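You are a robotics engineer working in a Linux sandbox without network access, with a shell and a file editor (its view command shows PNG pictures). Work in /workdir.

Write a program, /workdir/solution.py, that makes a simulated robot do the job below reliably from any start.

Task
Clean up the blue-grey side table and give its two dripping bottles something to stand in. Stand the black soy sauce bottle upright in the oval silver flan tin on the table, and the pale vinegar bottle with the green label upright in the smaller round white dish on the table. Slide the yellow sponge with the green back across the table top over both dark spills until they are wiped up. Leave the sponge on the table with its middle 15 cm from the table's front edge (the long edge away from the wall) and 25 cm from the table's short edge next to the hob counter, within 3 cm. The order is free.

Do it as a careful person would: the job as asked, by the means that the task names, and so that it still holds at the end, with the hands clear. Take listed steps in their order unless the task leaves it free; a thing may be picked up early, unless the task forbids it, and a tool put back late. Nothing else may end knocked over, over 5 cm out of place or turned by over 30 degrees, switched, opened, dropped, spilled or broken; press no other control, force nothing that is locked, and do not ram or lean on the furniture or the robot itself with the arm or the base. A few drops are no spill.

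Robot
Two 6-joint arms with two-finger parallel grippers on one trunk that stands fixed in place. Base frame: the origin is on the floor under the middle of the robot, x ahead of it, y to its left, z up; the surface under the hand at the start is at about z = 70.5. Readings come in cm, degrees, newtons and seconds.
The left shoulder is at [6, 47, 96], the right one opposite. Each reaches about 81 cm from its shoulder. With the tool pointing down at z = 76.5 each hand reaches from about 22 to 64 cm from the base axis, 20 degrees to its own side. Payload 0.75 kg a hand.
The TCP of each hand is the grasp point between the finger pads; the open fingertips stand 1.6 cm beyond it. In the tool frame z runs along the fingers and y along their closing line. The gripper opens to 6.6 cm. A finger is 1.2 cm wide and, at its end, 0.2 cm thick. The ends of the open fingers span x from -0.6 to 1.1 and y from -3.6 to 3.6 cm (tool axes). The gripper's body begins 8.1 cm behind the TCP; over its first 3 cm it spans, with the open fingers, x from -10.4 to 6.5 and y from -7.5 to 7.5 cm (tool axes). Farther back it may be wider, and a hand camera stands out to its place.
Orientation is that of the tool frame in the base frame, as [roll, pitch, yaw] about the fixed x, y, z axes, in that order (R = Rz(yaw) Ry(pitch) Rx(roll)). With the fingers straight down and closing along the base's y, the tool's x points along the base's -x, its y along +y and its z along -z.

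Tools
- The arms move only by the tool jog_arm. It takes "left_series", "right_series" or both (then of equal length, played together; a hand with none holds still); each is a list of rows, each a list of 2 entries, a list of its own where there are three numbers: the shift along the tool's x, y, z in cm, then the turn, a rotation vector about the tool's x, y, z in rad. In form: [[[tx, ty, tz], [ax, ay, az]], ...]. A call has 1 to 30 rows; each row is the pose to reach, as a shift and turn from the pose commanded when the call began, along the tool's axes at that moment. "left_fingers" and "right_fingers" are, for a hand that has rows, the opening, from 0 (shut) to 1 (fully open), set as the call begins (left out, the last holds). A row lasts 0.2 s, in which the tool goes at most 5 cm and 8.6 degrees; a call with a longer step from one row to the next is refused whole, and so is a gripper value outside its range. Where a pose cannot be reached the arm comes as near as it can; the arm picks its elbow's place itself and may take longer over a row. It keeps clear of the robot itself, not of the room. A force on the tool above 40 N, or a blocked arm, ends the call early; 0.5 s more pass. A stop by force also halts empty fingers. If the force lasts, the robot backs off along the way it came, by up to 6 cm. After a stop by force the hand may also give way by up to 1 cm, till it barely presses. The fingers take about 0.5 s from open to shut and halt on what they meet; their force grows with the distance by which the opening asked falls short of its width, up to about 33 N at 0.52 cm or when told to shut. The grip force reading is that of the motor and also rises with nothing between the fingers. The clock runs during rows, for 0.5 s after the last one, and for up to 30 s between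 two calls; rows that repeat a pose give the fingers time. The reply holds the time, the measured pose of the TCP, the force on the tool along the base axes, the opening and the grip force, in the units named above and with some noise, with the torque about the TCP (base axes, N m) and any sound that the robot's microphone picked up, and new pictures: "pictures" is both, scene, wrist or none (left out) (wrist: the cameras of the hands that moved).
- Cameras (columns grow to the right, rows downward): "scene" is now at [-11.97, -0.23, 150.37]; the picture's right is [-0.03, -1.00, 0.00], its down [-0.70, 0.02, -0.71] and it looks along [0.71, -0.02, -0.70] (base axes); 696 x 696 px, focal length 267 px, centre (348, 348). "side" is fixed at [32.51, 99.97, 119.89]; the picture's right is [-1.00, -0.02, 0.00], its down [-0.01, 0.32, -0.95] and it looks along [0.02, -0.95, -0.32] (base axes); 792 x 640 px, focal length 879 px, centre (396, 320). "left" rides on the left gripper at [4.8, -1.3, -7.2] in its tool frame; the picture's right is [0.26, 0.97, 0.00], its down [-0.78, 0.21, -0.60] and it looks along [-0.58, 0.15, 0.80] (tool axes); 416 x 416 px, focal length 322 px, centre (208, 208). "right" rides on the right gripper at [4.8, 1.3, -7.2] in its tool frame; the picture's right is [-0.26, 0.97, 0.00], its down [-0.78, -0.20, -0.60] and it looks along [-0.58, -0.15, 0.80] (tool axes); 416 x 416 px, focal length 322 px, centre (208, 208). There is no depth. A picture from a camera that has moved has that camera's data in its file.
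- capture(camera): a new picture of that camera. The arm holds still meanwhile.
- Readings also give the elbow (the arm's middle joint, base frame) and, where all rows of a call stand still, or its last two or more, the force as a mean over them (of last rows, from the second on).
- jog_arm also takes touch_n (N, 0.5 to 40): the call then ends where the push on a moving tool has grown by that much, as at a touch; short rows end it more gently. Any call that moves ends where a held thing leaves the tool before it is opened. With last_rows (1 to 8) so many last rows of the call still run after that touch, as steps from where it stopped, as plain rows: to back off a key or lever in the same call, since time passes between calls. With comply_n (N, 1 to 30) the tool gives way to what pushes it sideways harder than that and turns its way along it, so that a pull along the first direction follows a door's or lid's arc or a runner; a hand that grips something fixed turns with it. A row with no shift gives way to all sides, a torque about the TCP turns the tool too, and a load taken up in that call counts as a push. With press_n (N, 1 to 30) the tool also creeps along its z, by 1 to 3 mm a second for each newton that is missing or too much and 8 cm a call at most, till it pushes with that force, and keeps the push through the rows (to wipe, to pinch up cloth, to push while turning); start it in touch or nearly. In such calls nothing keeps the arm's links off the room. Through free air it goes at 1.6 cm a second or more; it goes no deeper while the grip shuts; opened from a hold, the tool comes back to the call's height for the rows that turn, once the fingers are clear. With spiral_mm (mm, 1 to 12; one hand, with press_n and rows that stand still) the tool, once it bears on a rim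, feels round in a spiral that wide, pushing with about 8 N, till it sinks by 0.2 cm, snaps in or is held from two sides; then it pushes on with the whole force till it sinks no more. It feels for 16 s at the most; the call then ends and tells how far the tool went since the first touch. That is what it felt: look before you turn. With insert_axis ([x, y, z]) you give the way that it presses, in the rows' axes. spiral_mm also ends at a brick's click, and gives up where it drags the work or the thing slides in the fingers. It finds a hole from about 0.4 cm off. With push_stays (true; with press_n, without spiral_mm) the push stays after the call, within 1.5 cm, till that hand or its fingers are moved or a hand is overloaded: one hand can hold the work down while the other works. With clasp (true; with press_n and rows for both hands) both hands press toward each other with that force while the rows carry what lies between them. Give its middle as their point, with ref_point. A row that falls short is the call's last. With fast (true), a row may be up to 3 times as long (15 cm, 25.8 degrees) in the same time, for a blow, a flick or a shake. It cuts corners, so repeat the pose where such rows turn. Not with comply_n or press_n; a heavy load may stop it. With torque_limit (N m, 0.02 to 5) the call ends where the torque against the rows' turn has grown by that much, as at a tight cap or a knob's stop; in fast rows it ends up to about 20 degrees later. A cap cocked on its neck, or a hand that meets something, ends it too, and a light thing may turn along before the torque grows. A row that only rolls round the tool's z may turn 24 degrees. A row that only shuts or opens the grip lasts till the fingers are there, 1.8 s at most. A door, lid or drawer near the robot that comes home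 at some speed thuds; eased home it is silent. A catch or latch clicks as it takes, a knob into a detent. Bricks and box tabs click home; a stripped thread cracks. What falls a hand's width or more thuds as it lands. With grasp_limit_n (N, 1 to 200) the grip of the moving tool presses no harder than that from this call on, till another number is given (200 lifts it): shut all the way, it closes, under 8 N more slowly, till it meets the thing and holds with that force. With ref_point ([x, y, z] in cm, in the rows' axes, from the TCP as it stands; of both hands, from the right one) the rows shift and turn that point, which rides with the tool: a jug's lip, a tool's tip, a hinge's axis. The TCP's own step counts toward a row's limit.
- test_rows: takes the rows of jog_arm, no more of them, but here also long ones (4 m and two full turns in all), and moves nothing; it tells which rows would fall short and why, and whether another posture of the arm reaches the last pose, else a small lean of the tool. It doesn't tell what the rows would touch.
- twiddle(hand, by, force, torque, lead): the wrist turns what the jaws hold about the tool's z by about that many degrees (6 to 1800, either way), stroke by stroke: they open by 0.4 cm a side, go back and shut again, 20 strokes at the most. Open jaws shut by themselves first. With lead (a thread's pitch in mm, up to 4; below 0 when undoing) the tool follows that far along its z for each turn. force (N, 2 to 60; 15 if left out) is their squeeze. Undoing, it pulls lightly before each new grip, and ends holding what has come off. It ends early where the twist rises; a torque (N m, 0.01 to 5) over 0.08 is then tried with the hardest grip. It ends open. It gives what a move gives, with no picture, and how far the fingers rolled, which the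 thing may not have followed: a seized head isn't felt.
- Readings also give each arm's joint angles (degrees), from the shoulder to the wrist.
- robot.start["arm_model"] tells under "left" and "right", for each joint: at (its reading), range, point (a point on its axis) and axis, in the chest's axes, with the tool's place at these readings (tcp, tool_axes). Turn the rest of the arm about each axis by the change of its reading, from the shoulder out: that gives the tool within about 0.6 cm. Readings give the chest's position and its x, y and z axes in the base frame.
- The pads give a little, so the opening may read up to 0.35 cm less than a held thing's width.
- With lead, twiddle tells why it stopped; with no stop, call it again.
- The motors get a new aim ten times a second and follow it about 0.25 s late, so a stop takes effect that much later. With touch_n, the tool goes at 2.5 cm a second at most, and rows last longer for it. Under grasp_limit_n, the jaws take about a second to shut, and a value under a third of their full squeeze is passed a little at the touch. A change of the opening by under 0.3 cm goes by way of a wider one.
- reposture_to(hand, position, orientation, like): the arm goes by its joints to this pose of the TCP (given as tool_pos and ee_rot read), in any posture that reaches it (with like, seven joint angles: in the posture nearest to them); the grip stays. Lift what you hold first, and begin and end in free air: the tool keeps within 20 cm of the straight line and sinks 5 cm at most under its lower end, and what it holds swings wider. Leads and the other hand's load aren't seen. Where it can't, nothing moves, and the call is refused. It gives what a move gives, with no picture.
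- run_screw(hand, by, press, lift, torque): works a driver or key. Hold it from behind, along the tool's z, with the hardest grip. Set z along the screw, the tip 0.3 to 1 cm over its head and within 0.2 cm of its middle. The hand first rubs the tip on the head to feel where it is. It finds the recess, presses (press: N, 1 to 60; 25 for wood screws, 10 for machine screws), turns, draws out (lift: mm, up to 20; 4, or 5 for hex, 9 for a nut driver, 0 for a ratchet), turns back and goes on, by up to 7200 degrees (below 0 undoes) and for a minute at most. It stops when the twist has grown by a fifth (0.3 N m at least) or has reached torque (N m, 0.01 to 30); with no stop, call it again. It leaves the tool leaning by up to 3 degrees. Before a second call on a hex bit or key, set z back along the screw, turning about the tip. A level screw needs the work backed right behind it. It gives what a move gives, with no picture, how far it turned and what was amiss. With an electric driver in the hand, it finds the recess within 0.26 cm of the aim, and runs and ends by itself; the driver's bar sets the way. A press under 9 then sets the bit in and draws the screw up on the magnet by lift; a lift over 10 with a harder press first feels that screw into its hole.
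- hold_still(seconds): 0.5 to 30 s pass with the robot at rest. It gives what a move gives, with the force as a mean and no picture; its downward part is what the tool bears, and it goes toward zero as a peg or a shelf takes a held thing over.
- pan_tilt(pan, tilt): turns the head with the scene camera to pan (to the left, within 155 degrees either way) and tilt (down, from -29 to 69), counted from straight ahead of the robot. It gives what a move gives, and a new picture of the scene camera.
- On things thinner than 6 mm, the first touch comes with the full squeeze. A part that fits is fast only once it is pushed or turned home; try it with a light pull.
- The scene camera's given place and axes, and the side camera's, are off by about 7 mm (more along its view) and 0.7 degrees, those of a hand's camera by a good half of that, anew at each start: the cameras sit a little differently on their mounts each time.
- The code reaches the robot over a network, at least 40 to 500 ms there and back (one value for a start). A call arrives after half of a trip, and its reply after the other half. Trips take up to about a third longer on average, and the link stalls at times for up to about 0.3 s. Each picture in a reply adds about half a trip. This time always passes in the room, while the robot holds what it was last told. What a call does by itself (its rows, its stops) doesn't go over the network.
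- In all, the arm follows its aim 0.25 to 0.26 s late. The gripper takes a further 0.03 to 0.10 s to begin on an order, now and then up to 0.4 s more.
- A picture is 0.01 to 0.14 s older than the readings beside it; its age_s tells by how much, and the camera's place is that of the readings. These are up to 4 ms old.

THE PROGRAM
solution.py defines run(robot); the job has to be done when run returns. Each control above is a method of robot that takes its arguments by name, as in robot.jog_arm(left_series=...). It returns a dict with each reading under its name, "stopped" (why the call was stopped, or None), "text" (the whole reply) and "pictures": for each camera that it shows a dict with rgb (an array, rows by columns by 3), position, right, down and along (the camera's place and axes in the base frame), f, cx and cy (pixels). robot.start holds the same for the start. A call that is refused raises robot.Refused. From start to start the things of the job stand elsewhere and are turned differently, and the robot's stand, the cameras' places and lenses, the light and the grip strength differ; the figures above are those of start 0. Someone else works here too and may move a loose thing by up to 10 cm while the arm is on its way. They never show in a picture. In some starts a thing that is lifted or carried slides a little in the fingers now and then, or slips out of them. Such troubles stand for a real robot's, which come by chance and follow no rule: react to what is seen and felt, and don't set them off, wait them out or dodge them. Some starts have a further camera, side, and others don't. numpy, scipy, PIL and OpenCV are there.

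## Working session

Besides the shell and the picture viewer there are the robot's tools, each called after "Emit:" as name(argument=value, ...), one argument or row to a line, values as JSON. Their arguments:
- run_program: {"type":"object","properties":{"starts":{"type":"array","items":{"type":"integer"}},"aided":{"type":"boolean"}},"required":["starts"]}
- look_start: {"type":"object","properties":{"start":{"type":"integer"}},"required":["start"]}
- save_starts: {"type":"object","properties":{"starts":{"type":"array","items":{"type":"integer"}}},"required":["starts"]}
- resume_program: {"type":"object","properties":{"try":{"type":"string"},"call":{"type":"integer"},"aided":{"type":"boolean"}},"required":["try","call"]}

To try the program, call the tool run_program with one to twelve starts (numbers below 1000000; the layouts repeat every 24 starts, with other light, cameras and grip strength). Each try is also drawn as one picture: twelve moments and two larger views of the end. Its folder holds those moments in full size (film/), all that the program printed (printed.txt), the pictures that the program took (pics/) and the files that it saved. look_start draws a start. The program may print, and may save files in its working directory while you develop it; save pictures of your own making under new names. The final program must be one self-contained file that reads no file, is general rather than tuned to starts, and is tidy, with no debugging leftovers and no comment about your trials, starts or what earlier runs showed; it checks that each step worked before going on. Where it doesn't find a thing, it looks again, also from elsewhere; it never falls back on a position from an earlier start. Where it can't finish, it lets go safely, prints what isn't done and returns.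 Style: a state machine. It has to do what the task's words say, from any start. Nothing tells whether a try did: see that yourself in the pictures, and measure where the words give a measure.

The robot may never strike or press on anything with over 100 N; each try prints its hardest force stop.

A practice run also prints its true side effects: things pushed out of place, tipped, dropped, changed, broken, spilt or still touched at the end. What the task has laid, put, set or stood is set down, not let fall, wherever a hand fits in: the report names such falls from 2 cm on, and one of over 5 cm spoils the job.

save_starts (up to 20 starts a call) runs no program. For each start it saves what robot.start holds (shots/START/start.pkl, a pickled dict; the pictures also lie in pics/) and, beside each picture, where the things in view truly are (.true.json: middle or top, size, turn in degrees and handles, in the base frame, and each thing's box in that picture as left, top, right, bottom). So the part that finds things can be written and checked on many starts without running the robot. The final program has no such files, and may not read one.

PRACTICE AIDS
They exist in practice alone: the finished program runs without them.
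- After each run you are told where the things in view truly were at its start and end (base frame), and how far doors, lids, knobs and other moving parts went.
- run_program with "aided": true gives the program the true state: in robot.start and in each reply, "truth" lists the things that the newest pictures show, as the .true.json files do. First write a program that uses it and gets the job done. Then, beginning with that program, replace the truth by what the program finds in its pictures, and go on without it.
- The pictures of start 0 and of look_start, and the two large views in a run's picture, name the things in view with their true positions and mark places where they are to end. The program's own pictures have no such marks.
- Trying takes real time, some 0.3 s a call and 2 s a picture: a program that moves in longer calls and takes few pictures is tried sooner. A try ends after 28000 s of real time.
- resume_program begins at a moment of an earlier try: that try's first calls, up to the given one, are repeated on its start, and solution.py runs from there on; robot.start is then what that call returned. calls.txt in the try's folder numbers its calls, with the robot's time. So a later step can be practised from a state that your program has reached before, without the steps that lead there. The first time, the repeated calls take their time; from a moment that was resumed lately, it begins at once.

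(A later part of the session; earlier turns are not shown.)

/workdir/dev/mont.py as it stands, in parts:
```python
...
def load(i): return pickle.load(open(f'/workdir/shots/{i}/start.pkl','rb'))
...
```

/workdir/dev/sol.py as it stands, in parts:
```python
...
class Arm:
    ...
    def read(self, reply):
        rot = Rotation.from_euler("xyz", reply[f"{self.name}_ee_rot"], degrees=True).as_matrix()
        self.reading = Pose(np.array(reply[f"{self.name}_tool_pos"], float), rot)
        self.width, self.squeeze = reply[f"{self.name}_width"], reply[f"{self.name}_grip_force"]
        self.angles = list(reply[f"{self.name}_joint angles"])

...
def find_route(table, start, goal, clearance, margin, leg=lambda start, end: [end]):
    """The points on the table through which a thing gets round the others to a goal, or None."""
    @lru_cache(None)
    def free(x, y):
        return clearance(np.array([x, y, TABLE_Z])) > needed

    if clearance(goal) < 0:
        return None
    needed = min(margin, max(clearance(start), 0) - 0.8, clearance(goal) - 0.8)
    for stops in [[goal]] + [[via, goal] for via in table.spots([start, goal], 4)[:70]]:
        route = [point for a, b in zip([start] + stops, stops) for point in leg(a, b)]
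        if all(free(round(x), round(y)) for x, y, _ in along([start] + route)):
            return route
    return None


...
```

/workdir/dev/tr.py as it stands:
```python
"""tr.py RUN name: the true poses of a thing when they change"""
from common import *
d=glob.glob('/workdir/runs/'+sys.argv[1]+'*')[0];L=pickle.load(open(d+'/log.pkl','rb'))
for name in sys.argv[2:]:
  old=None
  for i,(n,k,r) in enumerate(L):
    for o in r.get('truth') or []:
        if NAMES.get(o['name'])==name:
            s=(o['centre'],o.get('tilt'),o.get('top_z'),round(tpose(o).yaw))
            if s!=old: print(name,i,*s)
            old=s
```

```bash
cd /workdir; cat > dev/sb.sh <<'E'
for d in /workdir/runs/$1*; do echo "# $(basename $d)"; grep -E "^[A-Z_]+:|plan |!!|spills left|^Not done|^The job|Traceback|Error" $d/printed.txt | sed -E 's/^ +//; s/ \[[-0-9. ]+\]$//' | cut -c1-150 | awk '{if(!($0 in c))o[n++]=$0;c[$0]++}END{for(i=0;i<n;i++)print "  "o[i](c[o[i]]>1?" x"c[o[i]]:"")}'; done
E
sh dev/sb.sh 007; for s in 33 34 36 37; do grep -B2 -m1 "TAKE_BOTTLE:" runs/007_start$s/printed.txt | cut -c1-160; done
```

```text
# 007_start26
  plan soy left 40
  plan sponge left 90
  spills left 0 film [0.02, 0.11]
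  plan vinegar right 48
  The job is done.
# 007_start33
  plan soy right 10 x7
  TAKE_BOTTLE: the hand's camera does not show the thing where it was x7
  plan sponge left 60
  spills left 1 film [0.15, 0.08]
  spills left 0 film [0.01, 0.04]
  plan vinegar right 48
  Not done: the soy bottle is not seen upright in the tin.
# 007_start34
  plan soy left 18 x7
  TAKE_BOTTLE: the hand's camera does not show the thing where it was x7
  plan sponge left 90
  spills left 0 film [0.03, 0.09]
  plan vinegar right 48
  Not done: the soy bottle is not seen upright in the tin.
# 007_start35
  plan sponge left 90
  spills left 1 film [0.14, 0.08]
  spills left 0 film [0.01, 0.02]
  plan soy right 32
  plan vinegar right 40
  The job is done.
# 007_start36
  plan soy right 10 x7
  TAKE_BOTTLE: the hand's camera does not show the thing where it was x7
  plan sponge left 90 x7
  PRESS_SPONGE: the sponge is not under the fingertips x7
  plan vinegar right 48
  Not done: the soy bottle is not seen upright in the tin; the spills are not both seen wiped up; the sponge is not seen at its place.
# 007_start37
  plan soy right 48 x2
  TAKE_BOTTLE: the hand's camera does not show the cap between the fingers x3
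  plan sponge left 90
  spills left 1 film [0.18, 0.06]
  spills left 0 film [0.01, 0.03]
  plan vinegar right 48 x4
  CARRY_BOTTLE: the hand's camera does not show the cap between the fingers x2
  plan vinegar right 32 x2
  TAKE_BOTTLE: the right arm was stopped: stopped in row 6 (right hand): the held thing left the tool; the commanded pose is now the measured one
  The job is done.
   10 fit <genexpr> 1.00 0.48 [45.   -1.16 91.07] [ 0.5  0.6 -0. ] from [46.35 -0.14 91.55]
      error [0. 0. 0.] [0. 0. 0.] mount 0.85
TAKE_BOTTLE: the hand's camera does not show the thing where it was
   12 fit <genexpr> 1.00 0.36 [ 29.7  -11.81  94.13] [ 1.  -2.5 -0. ] from [29.11 -9.94 93.29]
      error [0.29 1.05 0.21] [-2.1  0.  -0. ] mount 0.99
TAKE_BOTTLE: the hand's camera does not show the thing where it was
   10 fit <genexpr> 0.00 0.00 [33.38  2.1  93.31] [ 0.1  0.1 -0. ] from [34.39  1.97 92.86]
      error [0. 0. 0.] [0. 0. 0.] mount 1.00
TAKE_BOTTLE: the hand's camera does not show the thing where it was
   15 fit held_cap 0.17 1.00 [44.28 -7.24 91.85] [-0.1 -0.1  0. ] from [44.3  -7.26 91.88]
      cap in hand [-0.52 -0.07 -1.1 ] foot [44.75 -7.3   0.06]
TAKE_BOTTLE: the hand's camera does not show the cap between the fingers
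```

```bash
cd /workdir; cat dev/ov.py; for s in 33 34; do grep -m4 "fit <gen" runs/007_start$s/printed.txt | cut -c1-160; done; grep -B12 -m1 "PRESS_SPONGE:" runs/007_start36/printed.txt | cut -c1-160; grep "fit held_cap" runs/007_start37/printed.txt | awk '$4<0.2||$5<0.7' | cut -c1-100
```

```text
"""ov.py RUN ids cols scale : pictures of a run with what the program made of them"""
from common import *
import sol
d=glob.glob('/workdir/runs/'+sys.argv[1]+'*')[0];L=pickle.load(open(d+'/log.pkl','rb'));N=pickle.load(open(d+'/notes.pkl','rb'));ims=[]
for w in sys.argv[2].split(','):
    i,_,focus=w.partition(':');i=int(i);n,k,r=L[i];cam=k['camera'];pic=r['pictures'][cam];notes=[x for x in N if x[1]==i]
    v=View(pic,Pose(*notes[0][2]) if notes else None,None if cam=='scene' else View(L[0][2]['pictures'][cam]).white);items=[];c=np.array([48,0,74.])
    for x in notes:
        if x[0]=='fit': items.append((partial(getattr(sol,x[3]),*x[4]),Pose(*x[5])))
        else:
            items+=[(OUT[m],Pose(*p)) for m,p in x[4].items() if m in OUT];c=x[3][0]+[-8,0,3]
            if focus in x[4]: c=x[4][focus][0]+4*UP
            if focus=='spill': c=x[3][0]+[-20,21,0]
    v.rgb=(np.float32(pic['rgb'])/255)**.7*255/90
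    im=(draw(v,items,6,(c,40,35)) if focus else draw(v,items,3,(c,160,70))) if cam=='scene' else cv2.copyMakeBorder(draw(v,items,1),2,2,32,32,0)
    im=im.copy();cv2.putText(im,str(i),(5,22),0,.8,(255,255,0),2);ims+=[im] if im.shape[1]<900 else [im[:,:480],im[:,480:]]
mont(ims,int(sys.argv[3]),'/workdir/v/a.png',float(sys.argv[4]))
   10 fit <genexpr> 1.00 0.48 [45.   -1.16 91.07] [ 0.5  0.6 -0. ] from [46.35 -0.14 91.55]
   17 fit <genexpr> 1.00 0.48 [45.18 -0.96 91.16] [0.2 0.2 0. ] from [46.19 -0.3  91.53]
   24 fit <genexpr> 1.00 0.59 [44.9  -1.21 91.04] [0.4 0.5 0. ] from [46.11 -0.33 91.5 ]
   31 fit <genexpr> 1.00 0.57 [44.8  -1.28 90.98] [ 0.3  0.4 -0. ] from [46.15 -0.28 91.54]
   10 fit <genexpr> 1.00 0.98 [ 27.8  -10.22  91.6 ] [ 0.8 -1.9  0. ] from [ 28.53 -12.15  91.95]
   12 fit <genexpr> 1.00 0.36 [ 29.7  -11.81  94.13] [ 1.  -2.5 -0. ] from [29.11 -9.94 93.29]
   19 fit <genexpr> 1.00 0.84 [28.19 -9.26 91.9 ] [ 0.8 -2.1  0. ] from [ 28.89 -10.9   92.29]
   21 fit <genexpr> 1.00 0.39 [ 29.59 -11.91  94.05] [ 0.7 -1.8  0. ] from [28.83 -9.18 92.76]
   56 survey caddy [82.4 25.3] dish [ 60.4 -35.3] soy [37.7 -9. ] z0.0 lean 0.6 spare bottle [ 72.6 -41. ] sponge [65.5 11.2] 67 tin [ 69.6 -16.4] 132 vinegar [
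   57 l t 117.2 at [58.69 15.54 80.58] miss [0.18 0.12 0.1 ] [ 0.5 -0.2 -0.5] F [-4.9, 2.2, 4.6] w 6.6 0.0 j [-0.2 28.5 -0.7]
   58 survey caddy [82.4 25.3] dish [ 60.4 -35.3] soy [37.7 -9. ] z0.0 lean 0.7 spare bottle [ 72.6 -41. ] sponge [65.5 11.2] 67 tin [ 69.6 -16.4] 132 vinegar [
   59 fit <genexpr> 0.91 1.00 [62.77 11.8  70.2 ] [-0.2  1.9  1.1] from [62.73 12.4  70.5 ]
   59 fit <genexpr> 0.91 1.00 [62.77 11.8  70.2 ] [-0.1  1.8  1.2] from [62.33 11.48 70.5 ]
   59 fit <genexpr> 0.91 1.00 [62.77 11.8  70.2 ] [-0.1  1.8  1.2] from [63.25 11.09 70.5 ]
   59 fit <genexpr> 0.91 1.00 [62.77 11.8  70.2 ] [-0.2  1.9  1.1] from [63.65 12.01 70.5 ]
      error [ 2.45 -0.53  0.18] [ 1.1 -1.5 -1.1] mount 0.95
   60 grip 0.76 5.0 0.1 [61.15 15.   80.76]
   61 l t 121.4 at [64.62 11.71 76.54] miss [-0.07 -0.    0.11] [-0.8  0.1 -0.2] F [-14.3, 10.1, 9.5] w 5.0 0.0 j [  0.  -13.8   0.9]
   62 l t 122.9 at [64.98 11.58 74.64] miss [ 0.29 -0.13  0.51] [-0.4 -0.6 -0.8] F [-15.0, 9.2, 11.3] w 5.0 0.0 j [ -0.6 -15.1   0.4]
      true sponge [([63.2, 10.8, 72.1], 73.8)]
PRESS_SPONGE: the sponge is not under the fingertips
   15 fit held_cap 0.17 1.00 [44.28 -7.24 91.85] [-0.1 -0.1  0. ] from [44.3  -7.26 91.88]
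   87 fit held_cap 0.13 0.00 [ 36.06 -24.02  91.86] [0. 0. 0.] from [ 36.06 -24.02  91.86]
   102 fit held_cap 0.17 1.00 [ 36.17 -23.95  96.59] [0. 0. 0.] from [ 36.16 -23.94  96.59]
   121 fit held_cap 0.17 1.00 [ 36.33 -23.54  91.86] [-0.3 -0.2  0. ] from [ 36.37 -23.61  91.88]
   139 fit held_cap 0.13 0.00 [ 58.93 -29.47  96.56] [0. 0. 0.] from [ 58.93 -29.47  96.56]
```

```bash
cd /workdir/dev; python - <<'E'
s=open('ov.py').read()
s=s.replace('''d=glob.glob('/workdir/runs/'+sys.argv[1]+'*')[0];L=pickle.load(open(d+'/log.pkl','rb'));N=pickle.load(open(d+'/notes.pkl','rb'));ims=[]
for w in sys.argv[2].split(','):
''','''ims=[]
@lru_cache(None)
def logs(run):
    d=glob.glob('/workdir/runs/'+run+'*')[0];return pickle.load(open(d+'/log.pkl','rb')),pickle.load(open(d+'/notes.pkl','rb'))
for w in sys.argv[2].split(','):
    st,_,w=w.rpartition('/');L,N=logs(sys.argv[1]+('_start'+st if st else ''))
''').replace("str(i),(5,22)","st+'/'+str(i),(5,22)")
open('ov.py','w').write(s)
E
python ov.py 007 33/10,34/10,34/12,36/10,36/63,37/15,37/87,37/139,35/14 3 0.9
```

```text
(no output)
```

View /workdir/v/a.png

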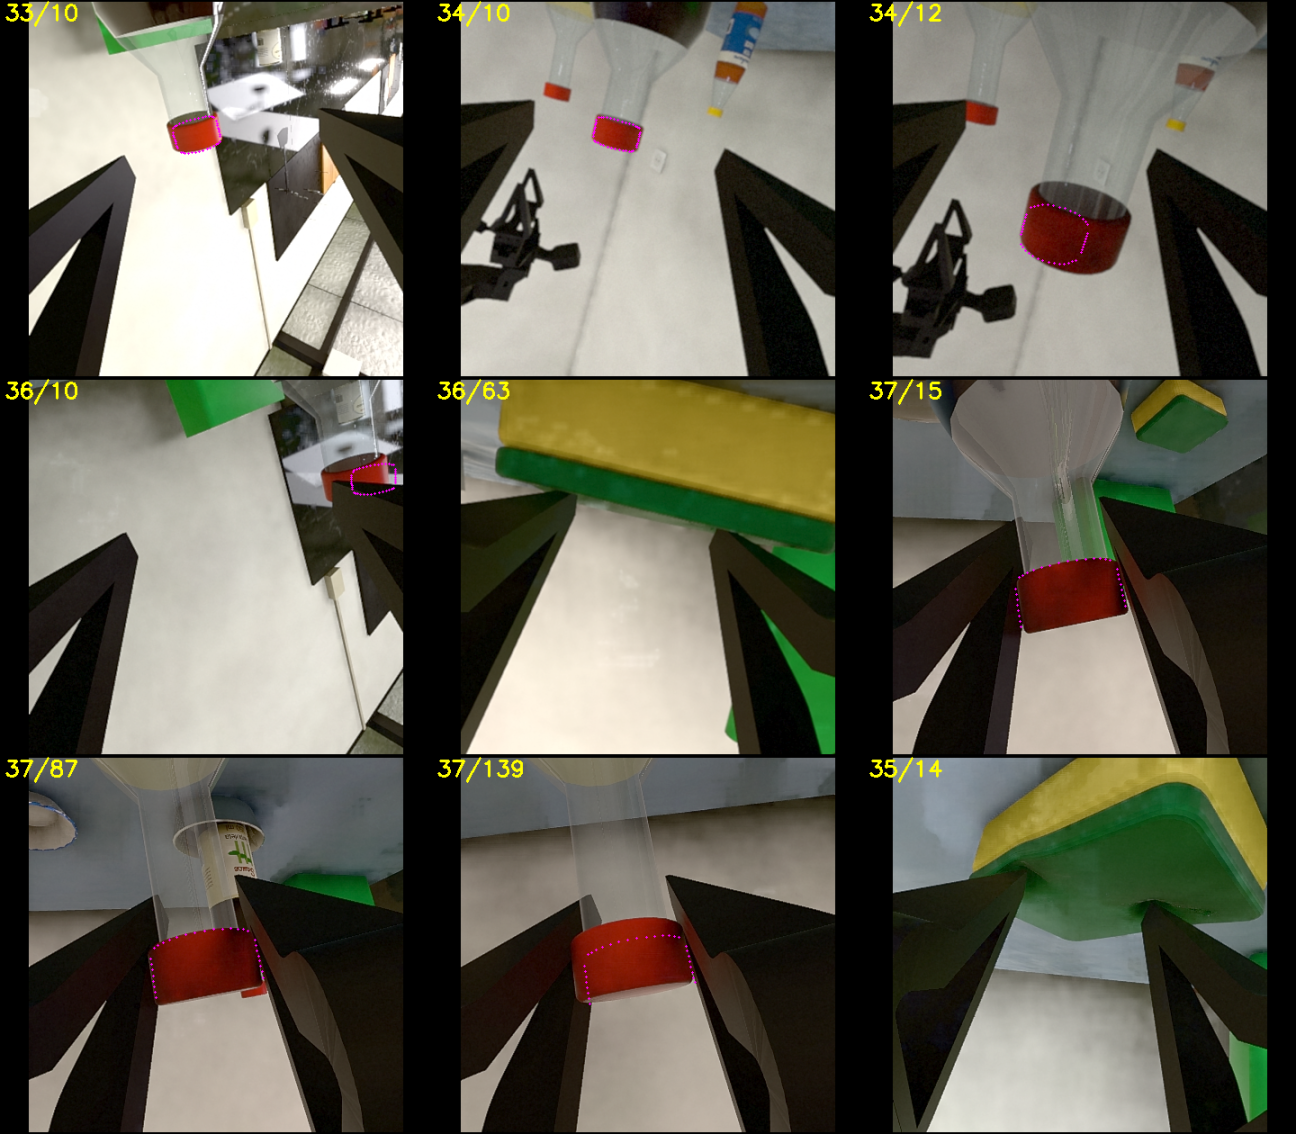

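```bash
cd /workdir; sed -n 1,24p runs/007_start36/printed.txt | cut -c1-170; for s in 26 33 34 35 36 37; do echo $s; grep " error " runs/007_start$s/printed.txt | uniq | awk '{$1=$1};1' | cut -c7- | head -9 | tr '\n' '|'; echo; done
```

```text
== look 0 t 0.0 real 0
   1 l t 4.5 at [ 30.4   38.09 107.48] miss [-0.06 -0.02 -0.02] [ 0.1  0.1 -0.2] F [11.5, -5.5, 5.7] w 6.6 0.0 j [-0.1 92.2 -0.1]
   3 r t 8.8 at [ 30.45 -37.92 107.55] miss [0.03 0.19 0.05] [0.3 0.1 0.3] F [10.1, 5.3, 5.4] w 6.6 0.0 j [ 0.3 92.3 -0.2]
   5 survey caddy [82.3 25.3] dish [ 60.5 -35.3] soy [37.7 -9. ] z0.0 lean 0.7 spare bottle [ 72.5 -41. ] sponge [65.5 11.2] 67 tin [ 69.6 -16.4] 131 vinegar [ 46.7 -34.6
== choose 5 t 9.6 real 22
   plan soy right 10 [ 69.6  -16.42  70.5 ]
== take_bottle 5 t 9.6 real 22
   6 r t 14.6 at [ 32.45 -15.55 102.72] miss [ 0.04 -0.    0.22] [ 0.2 -0.3 -0.4] F [1.4, 1.4, 7.5] w 6.6 0.1 j [  1.  -33.3  -0.9]
   7 survey caddy [82.3 25.3] dish [ 60.5 -35.3] soy [37.7 -9. ] z0.0 lean 0.7 spare bottle [ 72.5 -41. ] sponge [65.5 11.2] 67 tin [ 69.6 -16.4] 131 vinegar [ 46.7 -34.6
   8 r t 17.3 at [ 32.06 -15.38  90.27] miss [-0.35  0.17  0.05] [0.5 0.7 0.9] F [-5.5, -7.0, 8.6] w 6.6 0.0 j [ -1.  -66.6   1.1]
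   9 survey caddy [82.3 25.3] dish [ 60.5 -35.3] soy [37.7 -9. ] z0.0 lean 0.7 spare bottle [ 72.5 -41. ] sponge [65.5 11.2] 67 tin [ 69.6 -16.4] 131 vinegar [ 46.7 -34.6
   10 fit <genexpr> 0.00 0.00 [33.38  2.1  93.31] [ 0.1  0.1 -0. ] from [34.39  1.97 92.86]
      error [0. 0. 0.] [0. 0. 0.] mount 1.00
TAKE_BOTTLE: the hand's camera does not show the thing where it was
== look 10 t 17.3 real 42
   11 r t 24.0 at [ 30.48 -38.02 107.48] miss [ 0.06  0.09 -0.02] [0.2 0.3 0.4] F [-9.0, -2.0, -6.8] w 6.6 0.0 j [ 0.3 92.3 -0.5]
   12 survey caddy [82.4 25.6] dish [ 60.5 -35.3] soy [37.7 -9. ] z0.0 lean 0.7 spare bottle [ 72.5 -41. ] sponge [65.5 11.2] 67 tin [ 69.6 -16.4] 132 vinegar [ 46.7 -34.
== choose 12 t 24.0 real 58
   plan soy right 10 [ 69.59 -16.38  70.5 ]
== take_bottle 12 t 24.0 real 58
   13 r t 28.8 at [ 32.52 -15.68 102.61] miss [ 0.11 -0.13  0.11] [-0.  -0.4 -0.1] F [0.3, 0.4, 7.3] w 6.6 0.0 j [ -0.1 -33.4  -0.2]
   14 survey caddy [82.4 25.6] dish [ 60.5 -35.3] soy [37.7 -9. ] z0.0 lean 0.7 spare bottle [ 72.5 -41. ] sponge [65.5 11.2] 67 tin [ 69.6 -16.4] 132 vinegar [ 46.7 -34.
   15 r t 31.5 at [ 32.34 -15.61  90.13] miss [-0.07 -0.06 -0.09] [ 0.2  0.5 -0.3] F [-4.1, -7.7, 8.1] w 6.6 0.0 j [  0.6 -66.7   0.4]
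   16 survey caddy [82.4 25.6] dish [ 60.5 -35.3] soy [37.6 -9. ] z0.0 lean 0.8 spare bottle [ 72.5 -41. ] sponge [65.5 11.2] 67 tin [ 69.6 -16.4] 131 vinegar [ 46.7 -34.
26
[ 1.65 1.1 -1.24] [-0.3 -0. 0. ] mount 0.85|[ 2.03 0.93 -0.86] [0.2 0. 0. ] mount 0.85|[ 1.32 2.15 -0.74] [0. 1.3 1.3] mount 0.85|[ 1.19 0.59 -0.01] [0.9 0. 0. ] mount 0.90|[0.72 0.7 0.17] [ 1.2 -0. 0. ] mount 0.90|
33
[0. 0. 0.] [0. 0. 0.] mount 0.85|[ 1.88 0.97 -0.05] [-2.7 -0.1 3.3] mount 0.97|[1.07 1.16 0.66] [-1.9 -0. 0. ] mount 0.85|[0.57 0.96 0.58] [-2.7 -0. -0. ] mount 0.85|
34
[0.29 1.05 0.21] [-2.1 0. -0. ] mount 0.99|[0.18 1.13 0.14] [-2.2 -0. -0. ] mount 0.99|[0.21 1.08 0.14] [-2. -0. 0.] mount 0.99|[0.18 1.16 0.15] [-2.1 -0. -0. ] mount 0.99|[0.2 1.06 0.19] [-2. -0. 0.] mount 0.99|[0.24 0.98 0.19] [-2.2 -0. 0. ] mount 0.99|[0.15 1.2 0.13] [-1.9 -0. -0. ] mount 0.99|[-0.55 -0.61 -0.24] [-2.2 -0.6 2.6] mount 0.99|[-1.01 -0.01 1.07] [1.5 0. 0. ] mount 0.99|
35
[ 0.23 -0.82 -0.09] [ 1.4 -0.6 -0.6] mount 1.00|[ 0.84 -0.54 -0.58] [1.2 0. 0. ] mount 0.96|[ 0.36 -0.49 -0.36] [ 1.3 -0. 0. ] mount 0.96|[-0.22 -0.37 -0.55] [ 0.7 -0. -0. ] mount 0.96|[-0.01 -0.19 -0.3 ] [ 1. -0. -0.] mount 0.96|
36
[0. 0. 0.] [0. 0. 0.] mount 1.00|[ 2.45 -0.53 0.18] [ 1.1 -1.5 -1.1] mount 0.95|[ 2.47 -0.54 0.23] [ 0.9 -1.4 -1.3] mount 0.95|[ 2.47 -0.49 0.26] [ 0.8 -1.4 -1.6] mount 0.95|[ 2.47 -0.51 0.28] [ 1. -1.4 -1.5] mount 0.95|[ 2.48 -0.55 0.29] [ 1. -1.3 -1.7] mount 0.95|[ 2.47 -0.57 0.28] [ 1. -1.3 -1.6] mount 0.95|[ 2.49 -0.54 0.28] [ 0.9 -1.4 -2. ] mount 0.95|[ 3.09 -2.09 -0.01] [ 5.5 0. -0. ] mount 1.00|
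37
[-0.37 1.71 0.65] [-0.6 -0. 0. ] mount 0.85|[-0.74 1.56 0.66] [-1. -0. -0.] mount 0.85|[-0.36 1.79 0.68] [-0.8 -0. 0. ] mount 0.85|[-0.75 1.54 0.67] [-0.7 -0. -0. ] mount 0.85|[ 0.11 -0.13 -0.12] [-1. 0.6 4.5] mount 0.95|[-0.08 1.68 0.64] [-0.7 -0. -0. ] mount 0.86|[-0.43 1.54 0.52] [-0.4 -0. -0. ] mount 0.86|[-0.06 1.66 0.63] [-0.9 -0. -0. ] mount 0.86|[-0.44 1.58 0.55] [-0.4 -0. -0. ] mount 0.86|
```

```bash
cd /workdir; grep -A12 "plan vinegar" runs/007_start36/printed.txt | grep error; grep -B9 -A7 "held thing left" runs/007_start37/printed.txt | cut -c1-210; cd dev; python tr.py 007_start37 vinegar | awk '$2>150 && $2<170'
```

```text
      error [ 3.09 -2.09 -0.01] [ 5.5  0.  -0. ] mount 1.00
      error [ 2.42 -2.2   0.19] [ 6.9 -0.1  0. ] mount 1.00
   154 r t 258.4 at [ 66.72 -21.96  90.74] miss [-0.    0.01 -0.19] [ 0.1  0.3 -0. ] F [-17.7, -7.6, 1.7] w 6.59 0.2 j [-0.2  1.6  1. ]
   155 fit <genexpr> 1.00 0.84 [ 66.44 -21.96  92.08] [-0.6 -0.3  0. ] from [ 67.21 -21.83  92.38]
      error [-1.06  1.63  0.6 ] [0.1 0.  0. ] mount 0.86
   156 r t 260.0 at [ 66.62 -21.99  90.6 ] miss [-0.1  -0.03 -0.34] [-0.1  0.4 -0. ] F [-3.2, -3.4, -8.3] w 6.59 0.1 j [-0.7  2.   0.7]
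   157 r t 261.2 at [ 66.76 -21.81  91.02] miss [0.04 0.15 0.08] [ 0.  -0.4  0.2] F [1.9, 1.1, -6.9] w 6.59 0.0 j [-0.5  1.6  0.3]
   158 grip 0 2.46 32.7 [ 66.76 -21.77  91.11]
   159 fit held_cap 0.25 1.00 [ 66.06 -22.08  91.78] [ 0.6  0.2 -0. ] from [ 66.25 -22.13  91.93]
      cap in hand [-0.18 -0.01 -0.95] foot [ 66.54 -22.14  -0.04]
   160 r t 265.2 at [ 67.   -21.88  97.81] miss [ 0.27 -0.06  2.14] [ 1.  -2.6 -0.1] F [0.3, 1.7, 0.8] w 0.0 23.3 j [-0.2  6.5  0. ]
TAKE_BOTTLE: the right arm was stopped: stopped in row 6 (right hand): the held thing left the tool; the commanded pose is now the measured one
== recover 160 t 265.2 real 845
   161 grip 1 6.59 0.0 [ 66.99 -21.93  97.74]
== look 161 t 266.7 real 848
   162 r t 271.6 at [ 30.37 -38.07 107.75] miss [-0.05  0.04  0.25] [-0.3  0.1  0.1] F [11.2, 4.0, 3.8] w 6.59 0.0 j [-0.3 91.6 -3.9]
   164 survey caddy [74.6 25.2] dish [ 59.  -29.4] soy [57.1 -9.8] z0.4 lean 2.2 spare bottle [ 64.5 -39.5] sponge [42.3 19.8] 88 tin [ 56.4 -10.1] 85 vinegar [ 67.3 -21.8] z0.0 lean 1.2 {'tin': 0.78, 'dish': 1
== choose 164 t 272.6 real 860
   plan vinegar right 32 [ 58.95 -29.42  70.5 ]
vinegar 160 [67.6, -22.1, 81.5] 0 None -7
```

```bash
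cd /workdir; wc -l parts/*; cat parts/00_head.py parts/10_view.py parts/20_outlines.py
```

```text
  117 parts/00_head.py
  200 parts/10_view.py
   79 parts/20_outlines.py
  357 parts/30_table.py
  264 parts/40_arm.py
   78 parts/50_hand.py
  200 parts/60_plan.py
  308 parts/70_job.py
 1603 total
"""Stand two bottles in their vessels, wipe up the spills and leave the sponge at its mark.

The scene camera finds everything on the table and guides a bottle's foot into its vessel;
the hand cameras guide the grasps. Lengths are in cm and angles in degrees, in the base frame.
"""
from collections import Counter, namedtuple
from copy import copy
from dataclasses import dataclass, field
from enum import Enum, auto
from functools import lru_cache, partial
from itertools import islice, product

import cv2
import numpy as np
from scipy.spatial.transform import Rotation

TABLE_Z = 70.5
TABLE_DEPTH, TABLE_LENGTH, TABLE_BEVEL = 62.0, 110.0, 0.5
MARK_FROM_FRONT, MARK_FROM_HOB_SIDE = 15.0, 25.0
MARK = np.array([MARK_FROM_FRONT - TABLE_DEPTH / 2, TABLE_LENGTH / 2 - MARK_FROM_HOB_SIDE, 0])
DECK_FRONT, DECK_TOP = 18.5, 83.0

BOTTLE_RADIUS, BOTTLE_HEIGHT = 3.1, 22.0
CAP_RADIUS, CAP_HEIGHT, CAP_AREA = 1.4, 1.35, 5.5
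CAP_LEVEL = BOTTLE_HEIGHT - CAP_HEIGHT / 2
LABEL_LOW, LABEL_HIGH = 2.6, 11.5
SPONGE_LENGTH, SPONGE_WIDTH, SPONGE_HEIGHT = 9.3, 6.3, 3.2
SPONGE_PAD_LEVEL = 2.5
SPARE_BOTTLE_RADIUS, SPARE_BOTTLE_HEIGHT = 2.8, 19.0
CADDY_DEPTH, CADDY_LENGTH, CADDY_HEIGHT = 10.0, 22.0, 17.0

Vessel = namedtuple("Vessel", "half_length half_width height seat")
VESSELS = {"tin": Vessel(6.15, 4.08, 3.55, 0.4), "dish": Vessel(3.7, 3.7, 2.3, 1.0)}
VESSEL_OF = {"soy": "tin", "vinegar": "dish"}
HANDS = ("left", "right")
UP = np.array([0.0, 0.0, 1.0])


# ---------------------------------------------------------------- geometry

def norm(v):
    return np.linalg.norm(v, axis=-1)


def unit(v):
    return v / np.maximum(norm(v), 1e-9)[..., None]


def turn(vector):
    """The rotation matrix of a rotation vector given in degrees."""
    return cv2.Rodrigues(np.radians(np.asarray(vector, float)))[0]


def turn_vector(rot):
    return Rotation.from_matrix(rot).as_rotvec(degrees=True)


def heading(v):
    return float(np.degrees(np.arctan2(v[1], v[0])))


def lean_of(axis):
    return float(np.degrees(np.arccos(np.clip(axis[2], -1, 1))))


def tilted_to(axis):
    """The least rotation that takes the vertical to an axis."""
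    return turn(lean_of(axis) * unit(np.cross(UP, axis)))


def corner_angle(a, b, opposite):
    return float(np.degrees(np.arccos(np.clip((a * a + b * b - opposite * opposite) / (2 * a * b), -1, 1))))


def wrap(angle, period=360.0):
    return (angle + period / 2) % period - period / 2


def at_height(point, z):
    return np.array([point[0], point[1], z], float)


def ellipse(a, b, z, count=48, middle=0.0, half_arc=180.0):
    t = np.radians(middle + half_arc * np.linspace(-1, 1, count, endpoint=half_arc < 180))
    return np.stack([a * np.cos(t), b * np.sin(t), np.full(count, float(z))], 1)


def box(half_x, half_y, levels):
    signs = ((1, 1), (1, -1), (-1, -1), (-1, 1))
    return np.array([[i * half_x, j * half_y, z] for z in levels for i, j in signs], float)


@dataclass
class Pose:
    pos: np.ndarray
    rot: np.ndarray = field(default_factory=lambda: np.eye(3))

    def world(self, points):
        return self.pos + np.asarray(points, float) @ self.rot.T

    def local(self, points):
        return (np.asarray(points, float) - self.pos) @ self.rot

    def shifted(self, shift):
        return Pose(self.pos + shift, self.rot)

    def inverse(self):
        return Pose(-self.pos @ self.rot, self.rot.T)

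    def __matmul__(self, other):
        return Pose(self.world(other.pos), self.rot @ other.rot)

    @property
    def yaw(self):
        return heading(self.rot[:, 0])


# ---------------------------------------------------------------- pictures and outline fitting

TONES = {
    "light": (1 / 3, 1 / 3, 1 / 3),
    "dark": (-1 / 3, -1 / 3, -1 / 3),
    "warm": (1, 0, -1),
    "cool": (-1, 0, 1),
    "red": (1, -1, 0),
    "green": (-1, 1, 0),
    "dark green": (-1, 0.3, 0),
    "yellow": (1, 0, -0.6),
}

# A curve on a thing across which a tone rises by at least `contrast` toward the point(s) `inner`.
Edge = namedtuple("Edge", "tone contrast points inner")
# `seen` is the share of the outline that is in view, `support` the share of that which fits.
Fit = namedtuple("Fit", "pose seen support")


def sample(image, pixels, mode=cv2.INTER_LINEAR):
    grid = np.asarray(pixels, np.float32).reshape(len(pixels), -1, 2)
    values = cv2.remap(image, grid[..., 0], grid[..., 1], mode, borderMode=cv2.BORDER_REPLICATE)
    return values.reshape(np.shape(pixels)[:-1] + image.shape[2:])


def grow(mask, pixels):
    kernel = cv2.getStructuringElement(cv2.MORPH_ELLIPSE, (2 * pixels + 1, 2 * pixels + 1))
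    return cv2.dilate(mask.astype(np.uint8), kernel) > 0


def blobs(mask, least):
    """The pixels (column, row) of each connected patch, the largest first."""
    count, labels, stats, _ = cv2.connectedComponentsWithStats(mask.astype(np.uint8), connectivity=4)
    areas = stats[:, cv2.CC_STAT_AREA]
    order = sorted((i for i in range(1, count) if areas[i] >= least), key=lambda i: -areas[i])
    return [np.argwhere(labels == i)[:, ::-1] for i in order]


class View:
    """A picture with its camera; its colours are scaled so that the table top is (1, 1, 1)."""

    def __init__(self, picture, camera=None, white=None):
        self.camera = camera or self.given_camera(picture)
        self.focal = picture["f"]
        self.centre = np.array([picture["cx"], picture["cy"]]) - 0.5
        raw = cv2.GaussianBlur(np.asarray(picture["rgb"], np.float32), (0, 0), 0.6)
        self.shape = raw.shape[:2]
        self.white = self.table_colour(raw) if white is None else white
        self.rgb = raw / np.float32(self.white)
        self.tones = {name: self.rgb @ np.float32(mix) for name, mix in TONES.items()}

    @staticmethod
    def given_camera(picture):
        axes = np.array([picture["right"], picture["down"], picture["along"]], float).T
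        return Pose(np.array(picture["position"], float), Rotation.from_matrix(axes).as_matrix())

    def table_colour(self, raw):
        grid = np.array([[x, y, TABLE_Z] for x in range(32, 78, 2) for y in range(-40, 41, 2)])
        pixels = self.project(grid)
        pixels = pixels[self.inside(pixels)]
        colours = sample(raw, pixels) if len(pixels) > 20 else raw[::8, ::8].reshape(-1, 3)
        lit = colours[:, 2] >= 0.6 * np.percentile(colours[:, 2], 75)
        return np.maximum(np.median(colours[lit], 0), 5)

    def project(self, points):
        p = self.camera.local(points)
        return self.centre + self.focal * p[..., :2] / np.maximum(p[..., 2:], 1e-3)

    def rays(self, pixels):
        flat = (np.asarray(pixels) - self.centre) / self.focal
        return np.concatenate([flat, np.ones_like(flat[..., :1])], -1) @ self.camera.rot.T

    def on_level(self, pixels, z):
        rays = self.rays(pixels)
        return self.camera.pos + rays * (z - self.camera.pos[2]) / np.minimum(rays[..., 2:], -1e-3)

    def scale(self, point):
        """Pixels per cm at a point."""
        return self.focal / max(self.camera.local(point)[2], 1.0)

    def inside(self, pixels, border=3):
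        return np.all((pixels >= border) & (pixels <= np.array(self.shape[::-1]) - 1 - border), -1)

    def cover(self, *bodies):
        """The mask of the pixels that convex bodies, each given by its points, cover."""
        mask = np.zeros(self.shape, np.uint8)
        for points in bodies:
            points = points[self.camera.local(points)[:, 2] > 1]
            if len(points) > 2:
                hull = cv2.convexHull(np.int32(np.round(self.project(points) * 8)))
                cv2.fillConvexPoly(mask, hull, 1, shift=3)
        return mask > 0

    def cover_balls(self, centres, radii):
        mask = np.zeros(self.shape, np.uint8)
        for centre, radius in zip(centres, radii):
            if self.camera.local(centre)[2] > radius + 5:
                column, row = np.round(self.project(centre))
                cv2.circle(mask, (int(column), int(row)), int(radius * self.scale(centre) + 2), 1, -1)
        return mask > 0

    def colour(self, name):
        r, g, b = np.moveaxis(self.rgb, -1, 0)
        if name == "red":
            return (r > 3.3 * g) & (r > 3.3 * b) & (r > 0.45)
        if name == "green":
            return (g > 1.7 * r) & (g > 1.3 * b) & (g > 0.3)
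        if name == "greenish":
            return (g > 1.2 * r) & (g > 1.2 * b)
        if name == "yellow":
            return (g > 2.3 * b) & (r > g) & (r < 2 * g) & (g > 0.55)
        if name == "beige":
            return (r > 1.05 * b) & (r < 2.3 * b) & (g < 1.05 * r)
        if name == "black":
            return np.maximum(np.maximum(r / 1.35, g), b) < 0.55
        raise ValueError(name)


def freedom(shift, tilt=(0, 0, 0), pivot=(0, 0, 0)):
    """The ways in which a pose may shift, or turn about a point `pivot` away, each at its likely size."""
    moves = np.diag(np.concatenate([shift, tilt]).astype(float))
    moves[:, :3] += np.cross(pivot, np.radians(moves[:, 3:]))
    return moves[moves.any(1)]


def trace(view, outline, pose, hidden):
    """Per edge: the edge, its visible points, their pixels and inward normals; and the share seen."""
    traced, total = [], 0
    for edge in outline(pose.local(view.camera.pos)):
        pixels = view.project(pose.world(edge.points))
        normals = unit(np.gradient(pixels, axis=0)[:, ::-1] * [1, -1])
        normals *= np.sign(np.sum(normals * (view.project(pose.world(edge.inner)) - pixels), 1))[:, None]
        keep = view.inside(pixels)
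        if hidden is not None:
            keep &= sample(hidden.view(np.uint8), pixels, cv2.INTER_NEAREST) == 0
        total += len(keep)
        if keep.any():
            traced.append((edge, edge.points[keep], pixels[keep], normals[keep]))
    return traced, sum(len(t[1]) for t in traced) / max(total, 1)


def rise(view, edge, pixels, normals):
    """How much the edge's tone rises across these pixels, in units of its least contrast."""
    tone, step = view.tones[edge.tone], normals[:, None]
    ahead, behind = (sample(tone, pixels + s * step, cv2.INTER_CUBIC) for s in (1, -1))
    return (ahead - behind) / edge.contrast


def best_shift(view, traced, reach):
    steps = np.arange(-np.ceil(reach), np.ceil(reach) + 1)
    shifts = np.stack(np.meshgrid(steps, steps), -1).reshape(-1, 2)
    score = sum(np.tanh(np.maximum(rise(view, edge, pixels[:, None] + shifts, normals), 0) / 3).sum(0)
                for edge, _, pixels, normals in traced)
    return shifts[np.argmax(score * (1 - 0.1 * (norm(shifts) / reach) ** 2))]


def match_edges(view, traced, shift, reach):
    """The outline's points for which an edge lies near, with that edge's pixel and normal."""
    steps = np.arange(-reach, reach + 0.1, 0.25)
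    matches = []
    for edge, points, pixels, normals in traced:
        strength = rise(view, edge, (pixels + shift)[:, None] + steps[:, None] * normals[:, None], normals)
        peak = np.argmax(strength * (1 - 0.3 * (steps / reach) ** 2), 1)
        top = strength[np.arange(len(peak)), peak]
        weight = np.maximum(strength - 0.6 * top[:, None], 0) * (np.abs(steps - steps[peak, None]) < 1.6)
        offset = weight @ steps / np.maximum(weight.sum(1), 1e-9)
        found = top > 1
        matches.append((points[found], (pixels + shift + offset[:, None] * normals)[found], normals[found]))
    return [np.concatenate(part) for part in zip(*matches)]


def fit_outline(view, outline, pose, moves, search=0, reaches=(3, 2, 2), hidden=None, slack=1.0):
    """Move a pose, within `moves`, until its outline lies on the picture's edges."""
    used, seen, support = np.zeros(len(moves)), 0.0, 0.0
    for reach in reaches:
        traced, seen = trace(view, outline, pose, hidden)
        if not traced:
            return Fit(pose, 0.0, 0.0)
        shift, search = best_shift(view, traced, search) if search else 0, 0
        points, targets, normals = match_edges(view, traced, shift, reach)
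        if len(points) < 5:
            return Fit(pose, seen, 0.0)
        for tolerance in (50.0, reach, reach / 2, slack / 2):
            world = pose.world(points)
            pixels = view.project(world)
            miss = np.sum(normals * (targets - pixels), 1)
            flow = moves[:, None, :3] + np.cross(np.radians(moves[:, None, 3:]), world - pose.pos)
            slope = np.sum(normals * (view.project(world + 1e-3 * flow) - pixels), -1) / 1e-3
            weighted = slope / (1 + (miss / tolerance) ** 2) / slack ** 2
            step = np.linalg.solve(weighted @ slope.T + np.eye(len(moves)), weighted @ miss - used)
            used += step
            pose = Pose(pose.pos + step @ moves[:, :3], turn(step @ moves[:, 3:]) @ pose.rot)
        support = np.sum(np.abs(miss) < slack) / sum(len(t[1]) for t in traced)
    return Fit(pose, seen, float(support))


def best_fit(fits):
    return max(fits, key=lambda fit: fit.seen * (fit.support - 0.4), default=Fit(None, 0.0, 0.0))


# ---------------------------------------------------------------- outlines, as seen from `eye`

def table_outline(eye):
    a, b, c, d = box(TABLE_DEPTH / 2, TABLE_LENGTH / 2 - TABLE_BEVEL, [0])
    middle = np.zeros(3)
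    return [Edge("cool", 0.08, np.linspace(a, b, 110)[2:-2], middle),
            Edge("cool", 0.1, np.linspace(b, c, 90)[2:-2], middle),
            Edge("light", 0.12, np.linspace(d, a, 90)[2:-2], middle)]


def flanks(eye, tone, contrast, radius, low, high, count):
    """The two side lines of an upright cylinder."""
    half_arc = np.degrees(np.arccos(min(radius / norm(eye[:2]), 1.0)))
    axis = np.linspace(low, high, count)[:, None] * UP
    return [Edge(tone, contrast, axis + side, axis) for side in ellipse(radius, radius, 0, 2, heading(eye), half_arc)]


def bottle_outline(name, eye):
    def band(tone, contrast, level, side):
        points = ellipse(BOTTLE_RADIUS, BOTTLE_RADIUS, level, 20, heading(eye), 62)
        return Edge(tone, contrast, points, points + 0.2 * side * UP)

    if name == "soy":
        return [band("light", 0.3, LABEL_LOW, 1), band("light", 0.3, LABEL_HIGH, -1),
                *flanks(eye, "warm", 0.2, BOTTLE_RADIUS, LABEL_LOW + 0.5, LABEL_HIGH - 1, 16),
                *flanks(eye, "dark", 0.15, BOTTLE_RADIUS, LABEL_HIGH + 0.8, 14.5, 5)]
    return [band("dark green", 0.25, LABEL_LOW, 1), band("dark green", 0.25, LABEL_HIGH, -1),
            *flanks(eye, "yellow", 0.12, BOTTLE_RADIUS - 0.05, LABEL_HIGH + 0.3, 12.8, 4),
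            Edge("yellow", 0.12, ellipse(2.9, 2.9, 13.0, 16, heading(eye) + 180, 85), 13.0 * UP),
            Edge("yellow", 0.12, ellipse(3.05, 3.05, 0.25, 16, heading(eye), 80), 0.25 * UP)]


def cap_outline(level, eye):
    """The red cap, its middle `level` above the origin. Its top looks pale at a flat angle and is then left out."""
    edges = flanks(eye, "red", 0.15, CAP_RADIUS, level - 0.5, level + 0.5, 8)
    half_arc = np.degrees(np.arccos(min(CAP_RADIUS / norm(eye[:2]), 1.0)))
    for side in (-1, 1):
        z = level + side * CAP_HEIGHT / 2
        face_shows = side * (eye[2] - z) > 0
        arc = (heading(eye) + 180, 160 - half_arc) if face_shows else (heading(eye), max(half_arc - 20, 5))
        if side < 0 or not 60 < lean_of(unit(eye - z * UP)) < 88:
            edges.append(Edge("red", 0.15, ellipse(CAP_RADIUS - 0.04, CAP_RADIUS - 0.04, z, 14, *arc), level * UP))
    return edges


def capped_bottle_outline(name, eye):
    return bottle_outline(name, eye) + cap_outline(CAP_LEVEL, eye)


def vessel_outline(name, eye):
    vessel = VESSELS[name]
    return [Edge("warm", 0.1, ellipse(*vessel[:3], 64), vessel.height * UP)]


def sponge_outline(eye):
    corners = box(SPONGE_LENGTH / 2, SPONGE_WIDTH / 2, [0])
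    edges = []
    for a, b in zip(corners, np.roll(corners, 1, 0)):
        side = np.linspace(a, b, int(3 * norm(a - b)))[3:-3]
        middle = (a + b) / 2
        level = SPONGE_PAD_LEVEL if (eye - middle) @ middle > 0 else SPONGE_HEIGHT - 0.1
        edges.append(Edge("green", 0.1, side + level * UP, SPONGE_HEIGHT * UP))
    return edges


def finger_corners(side):
    """An open finger's outline in the tool frame: up its pad, across its tip, down its back."""
    return np.array([[-0.65, 3.35, -2.4], [-0.05, 3.35, 1.6], [1.05, 3.35, 1.6], [1.13, 4.68, -0.23]]) * [1, side, 1]


def finger_outline(eye):
    edges = []
    for side in (-1, 1):
        corners = finger_corners(side)
        for a, b, count in zip(corners, corners[1:], (40, 16, 28)):
            edges.append(Edge("dark", 0.12, np.linspace(a, b, count)[2:-2], corners.mean(0)))
    return edges
```

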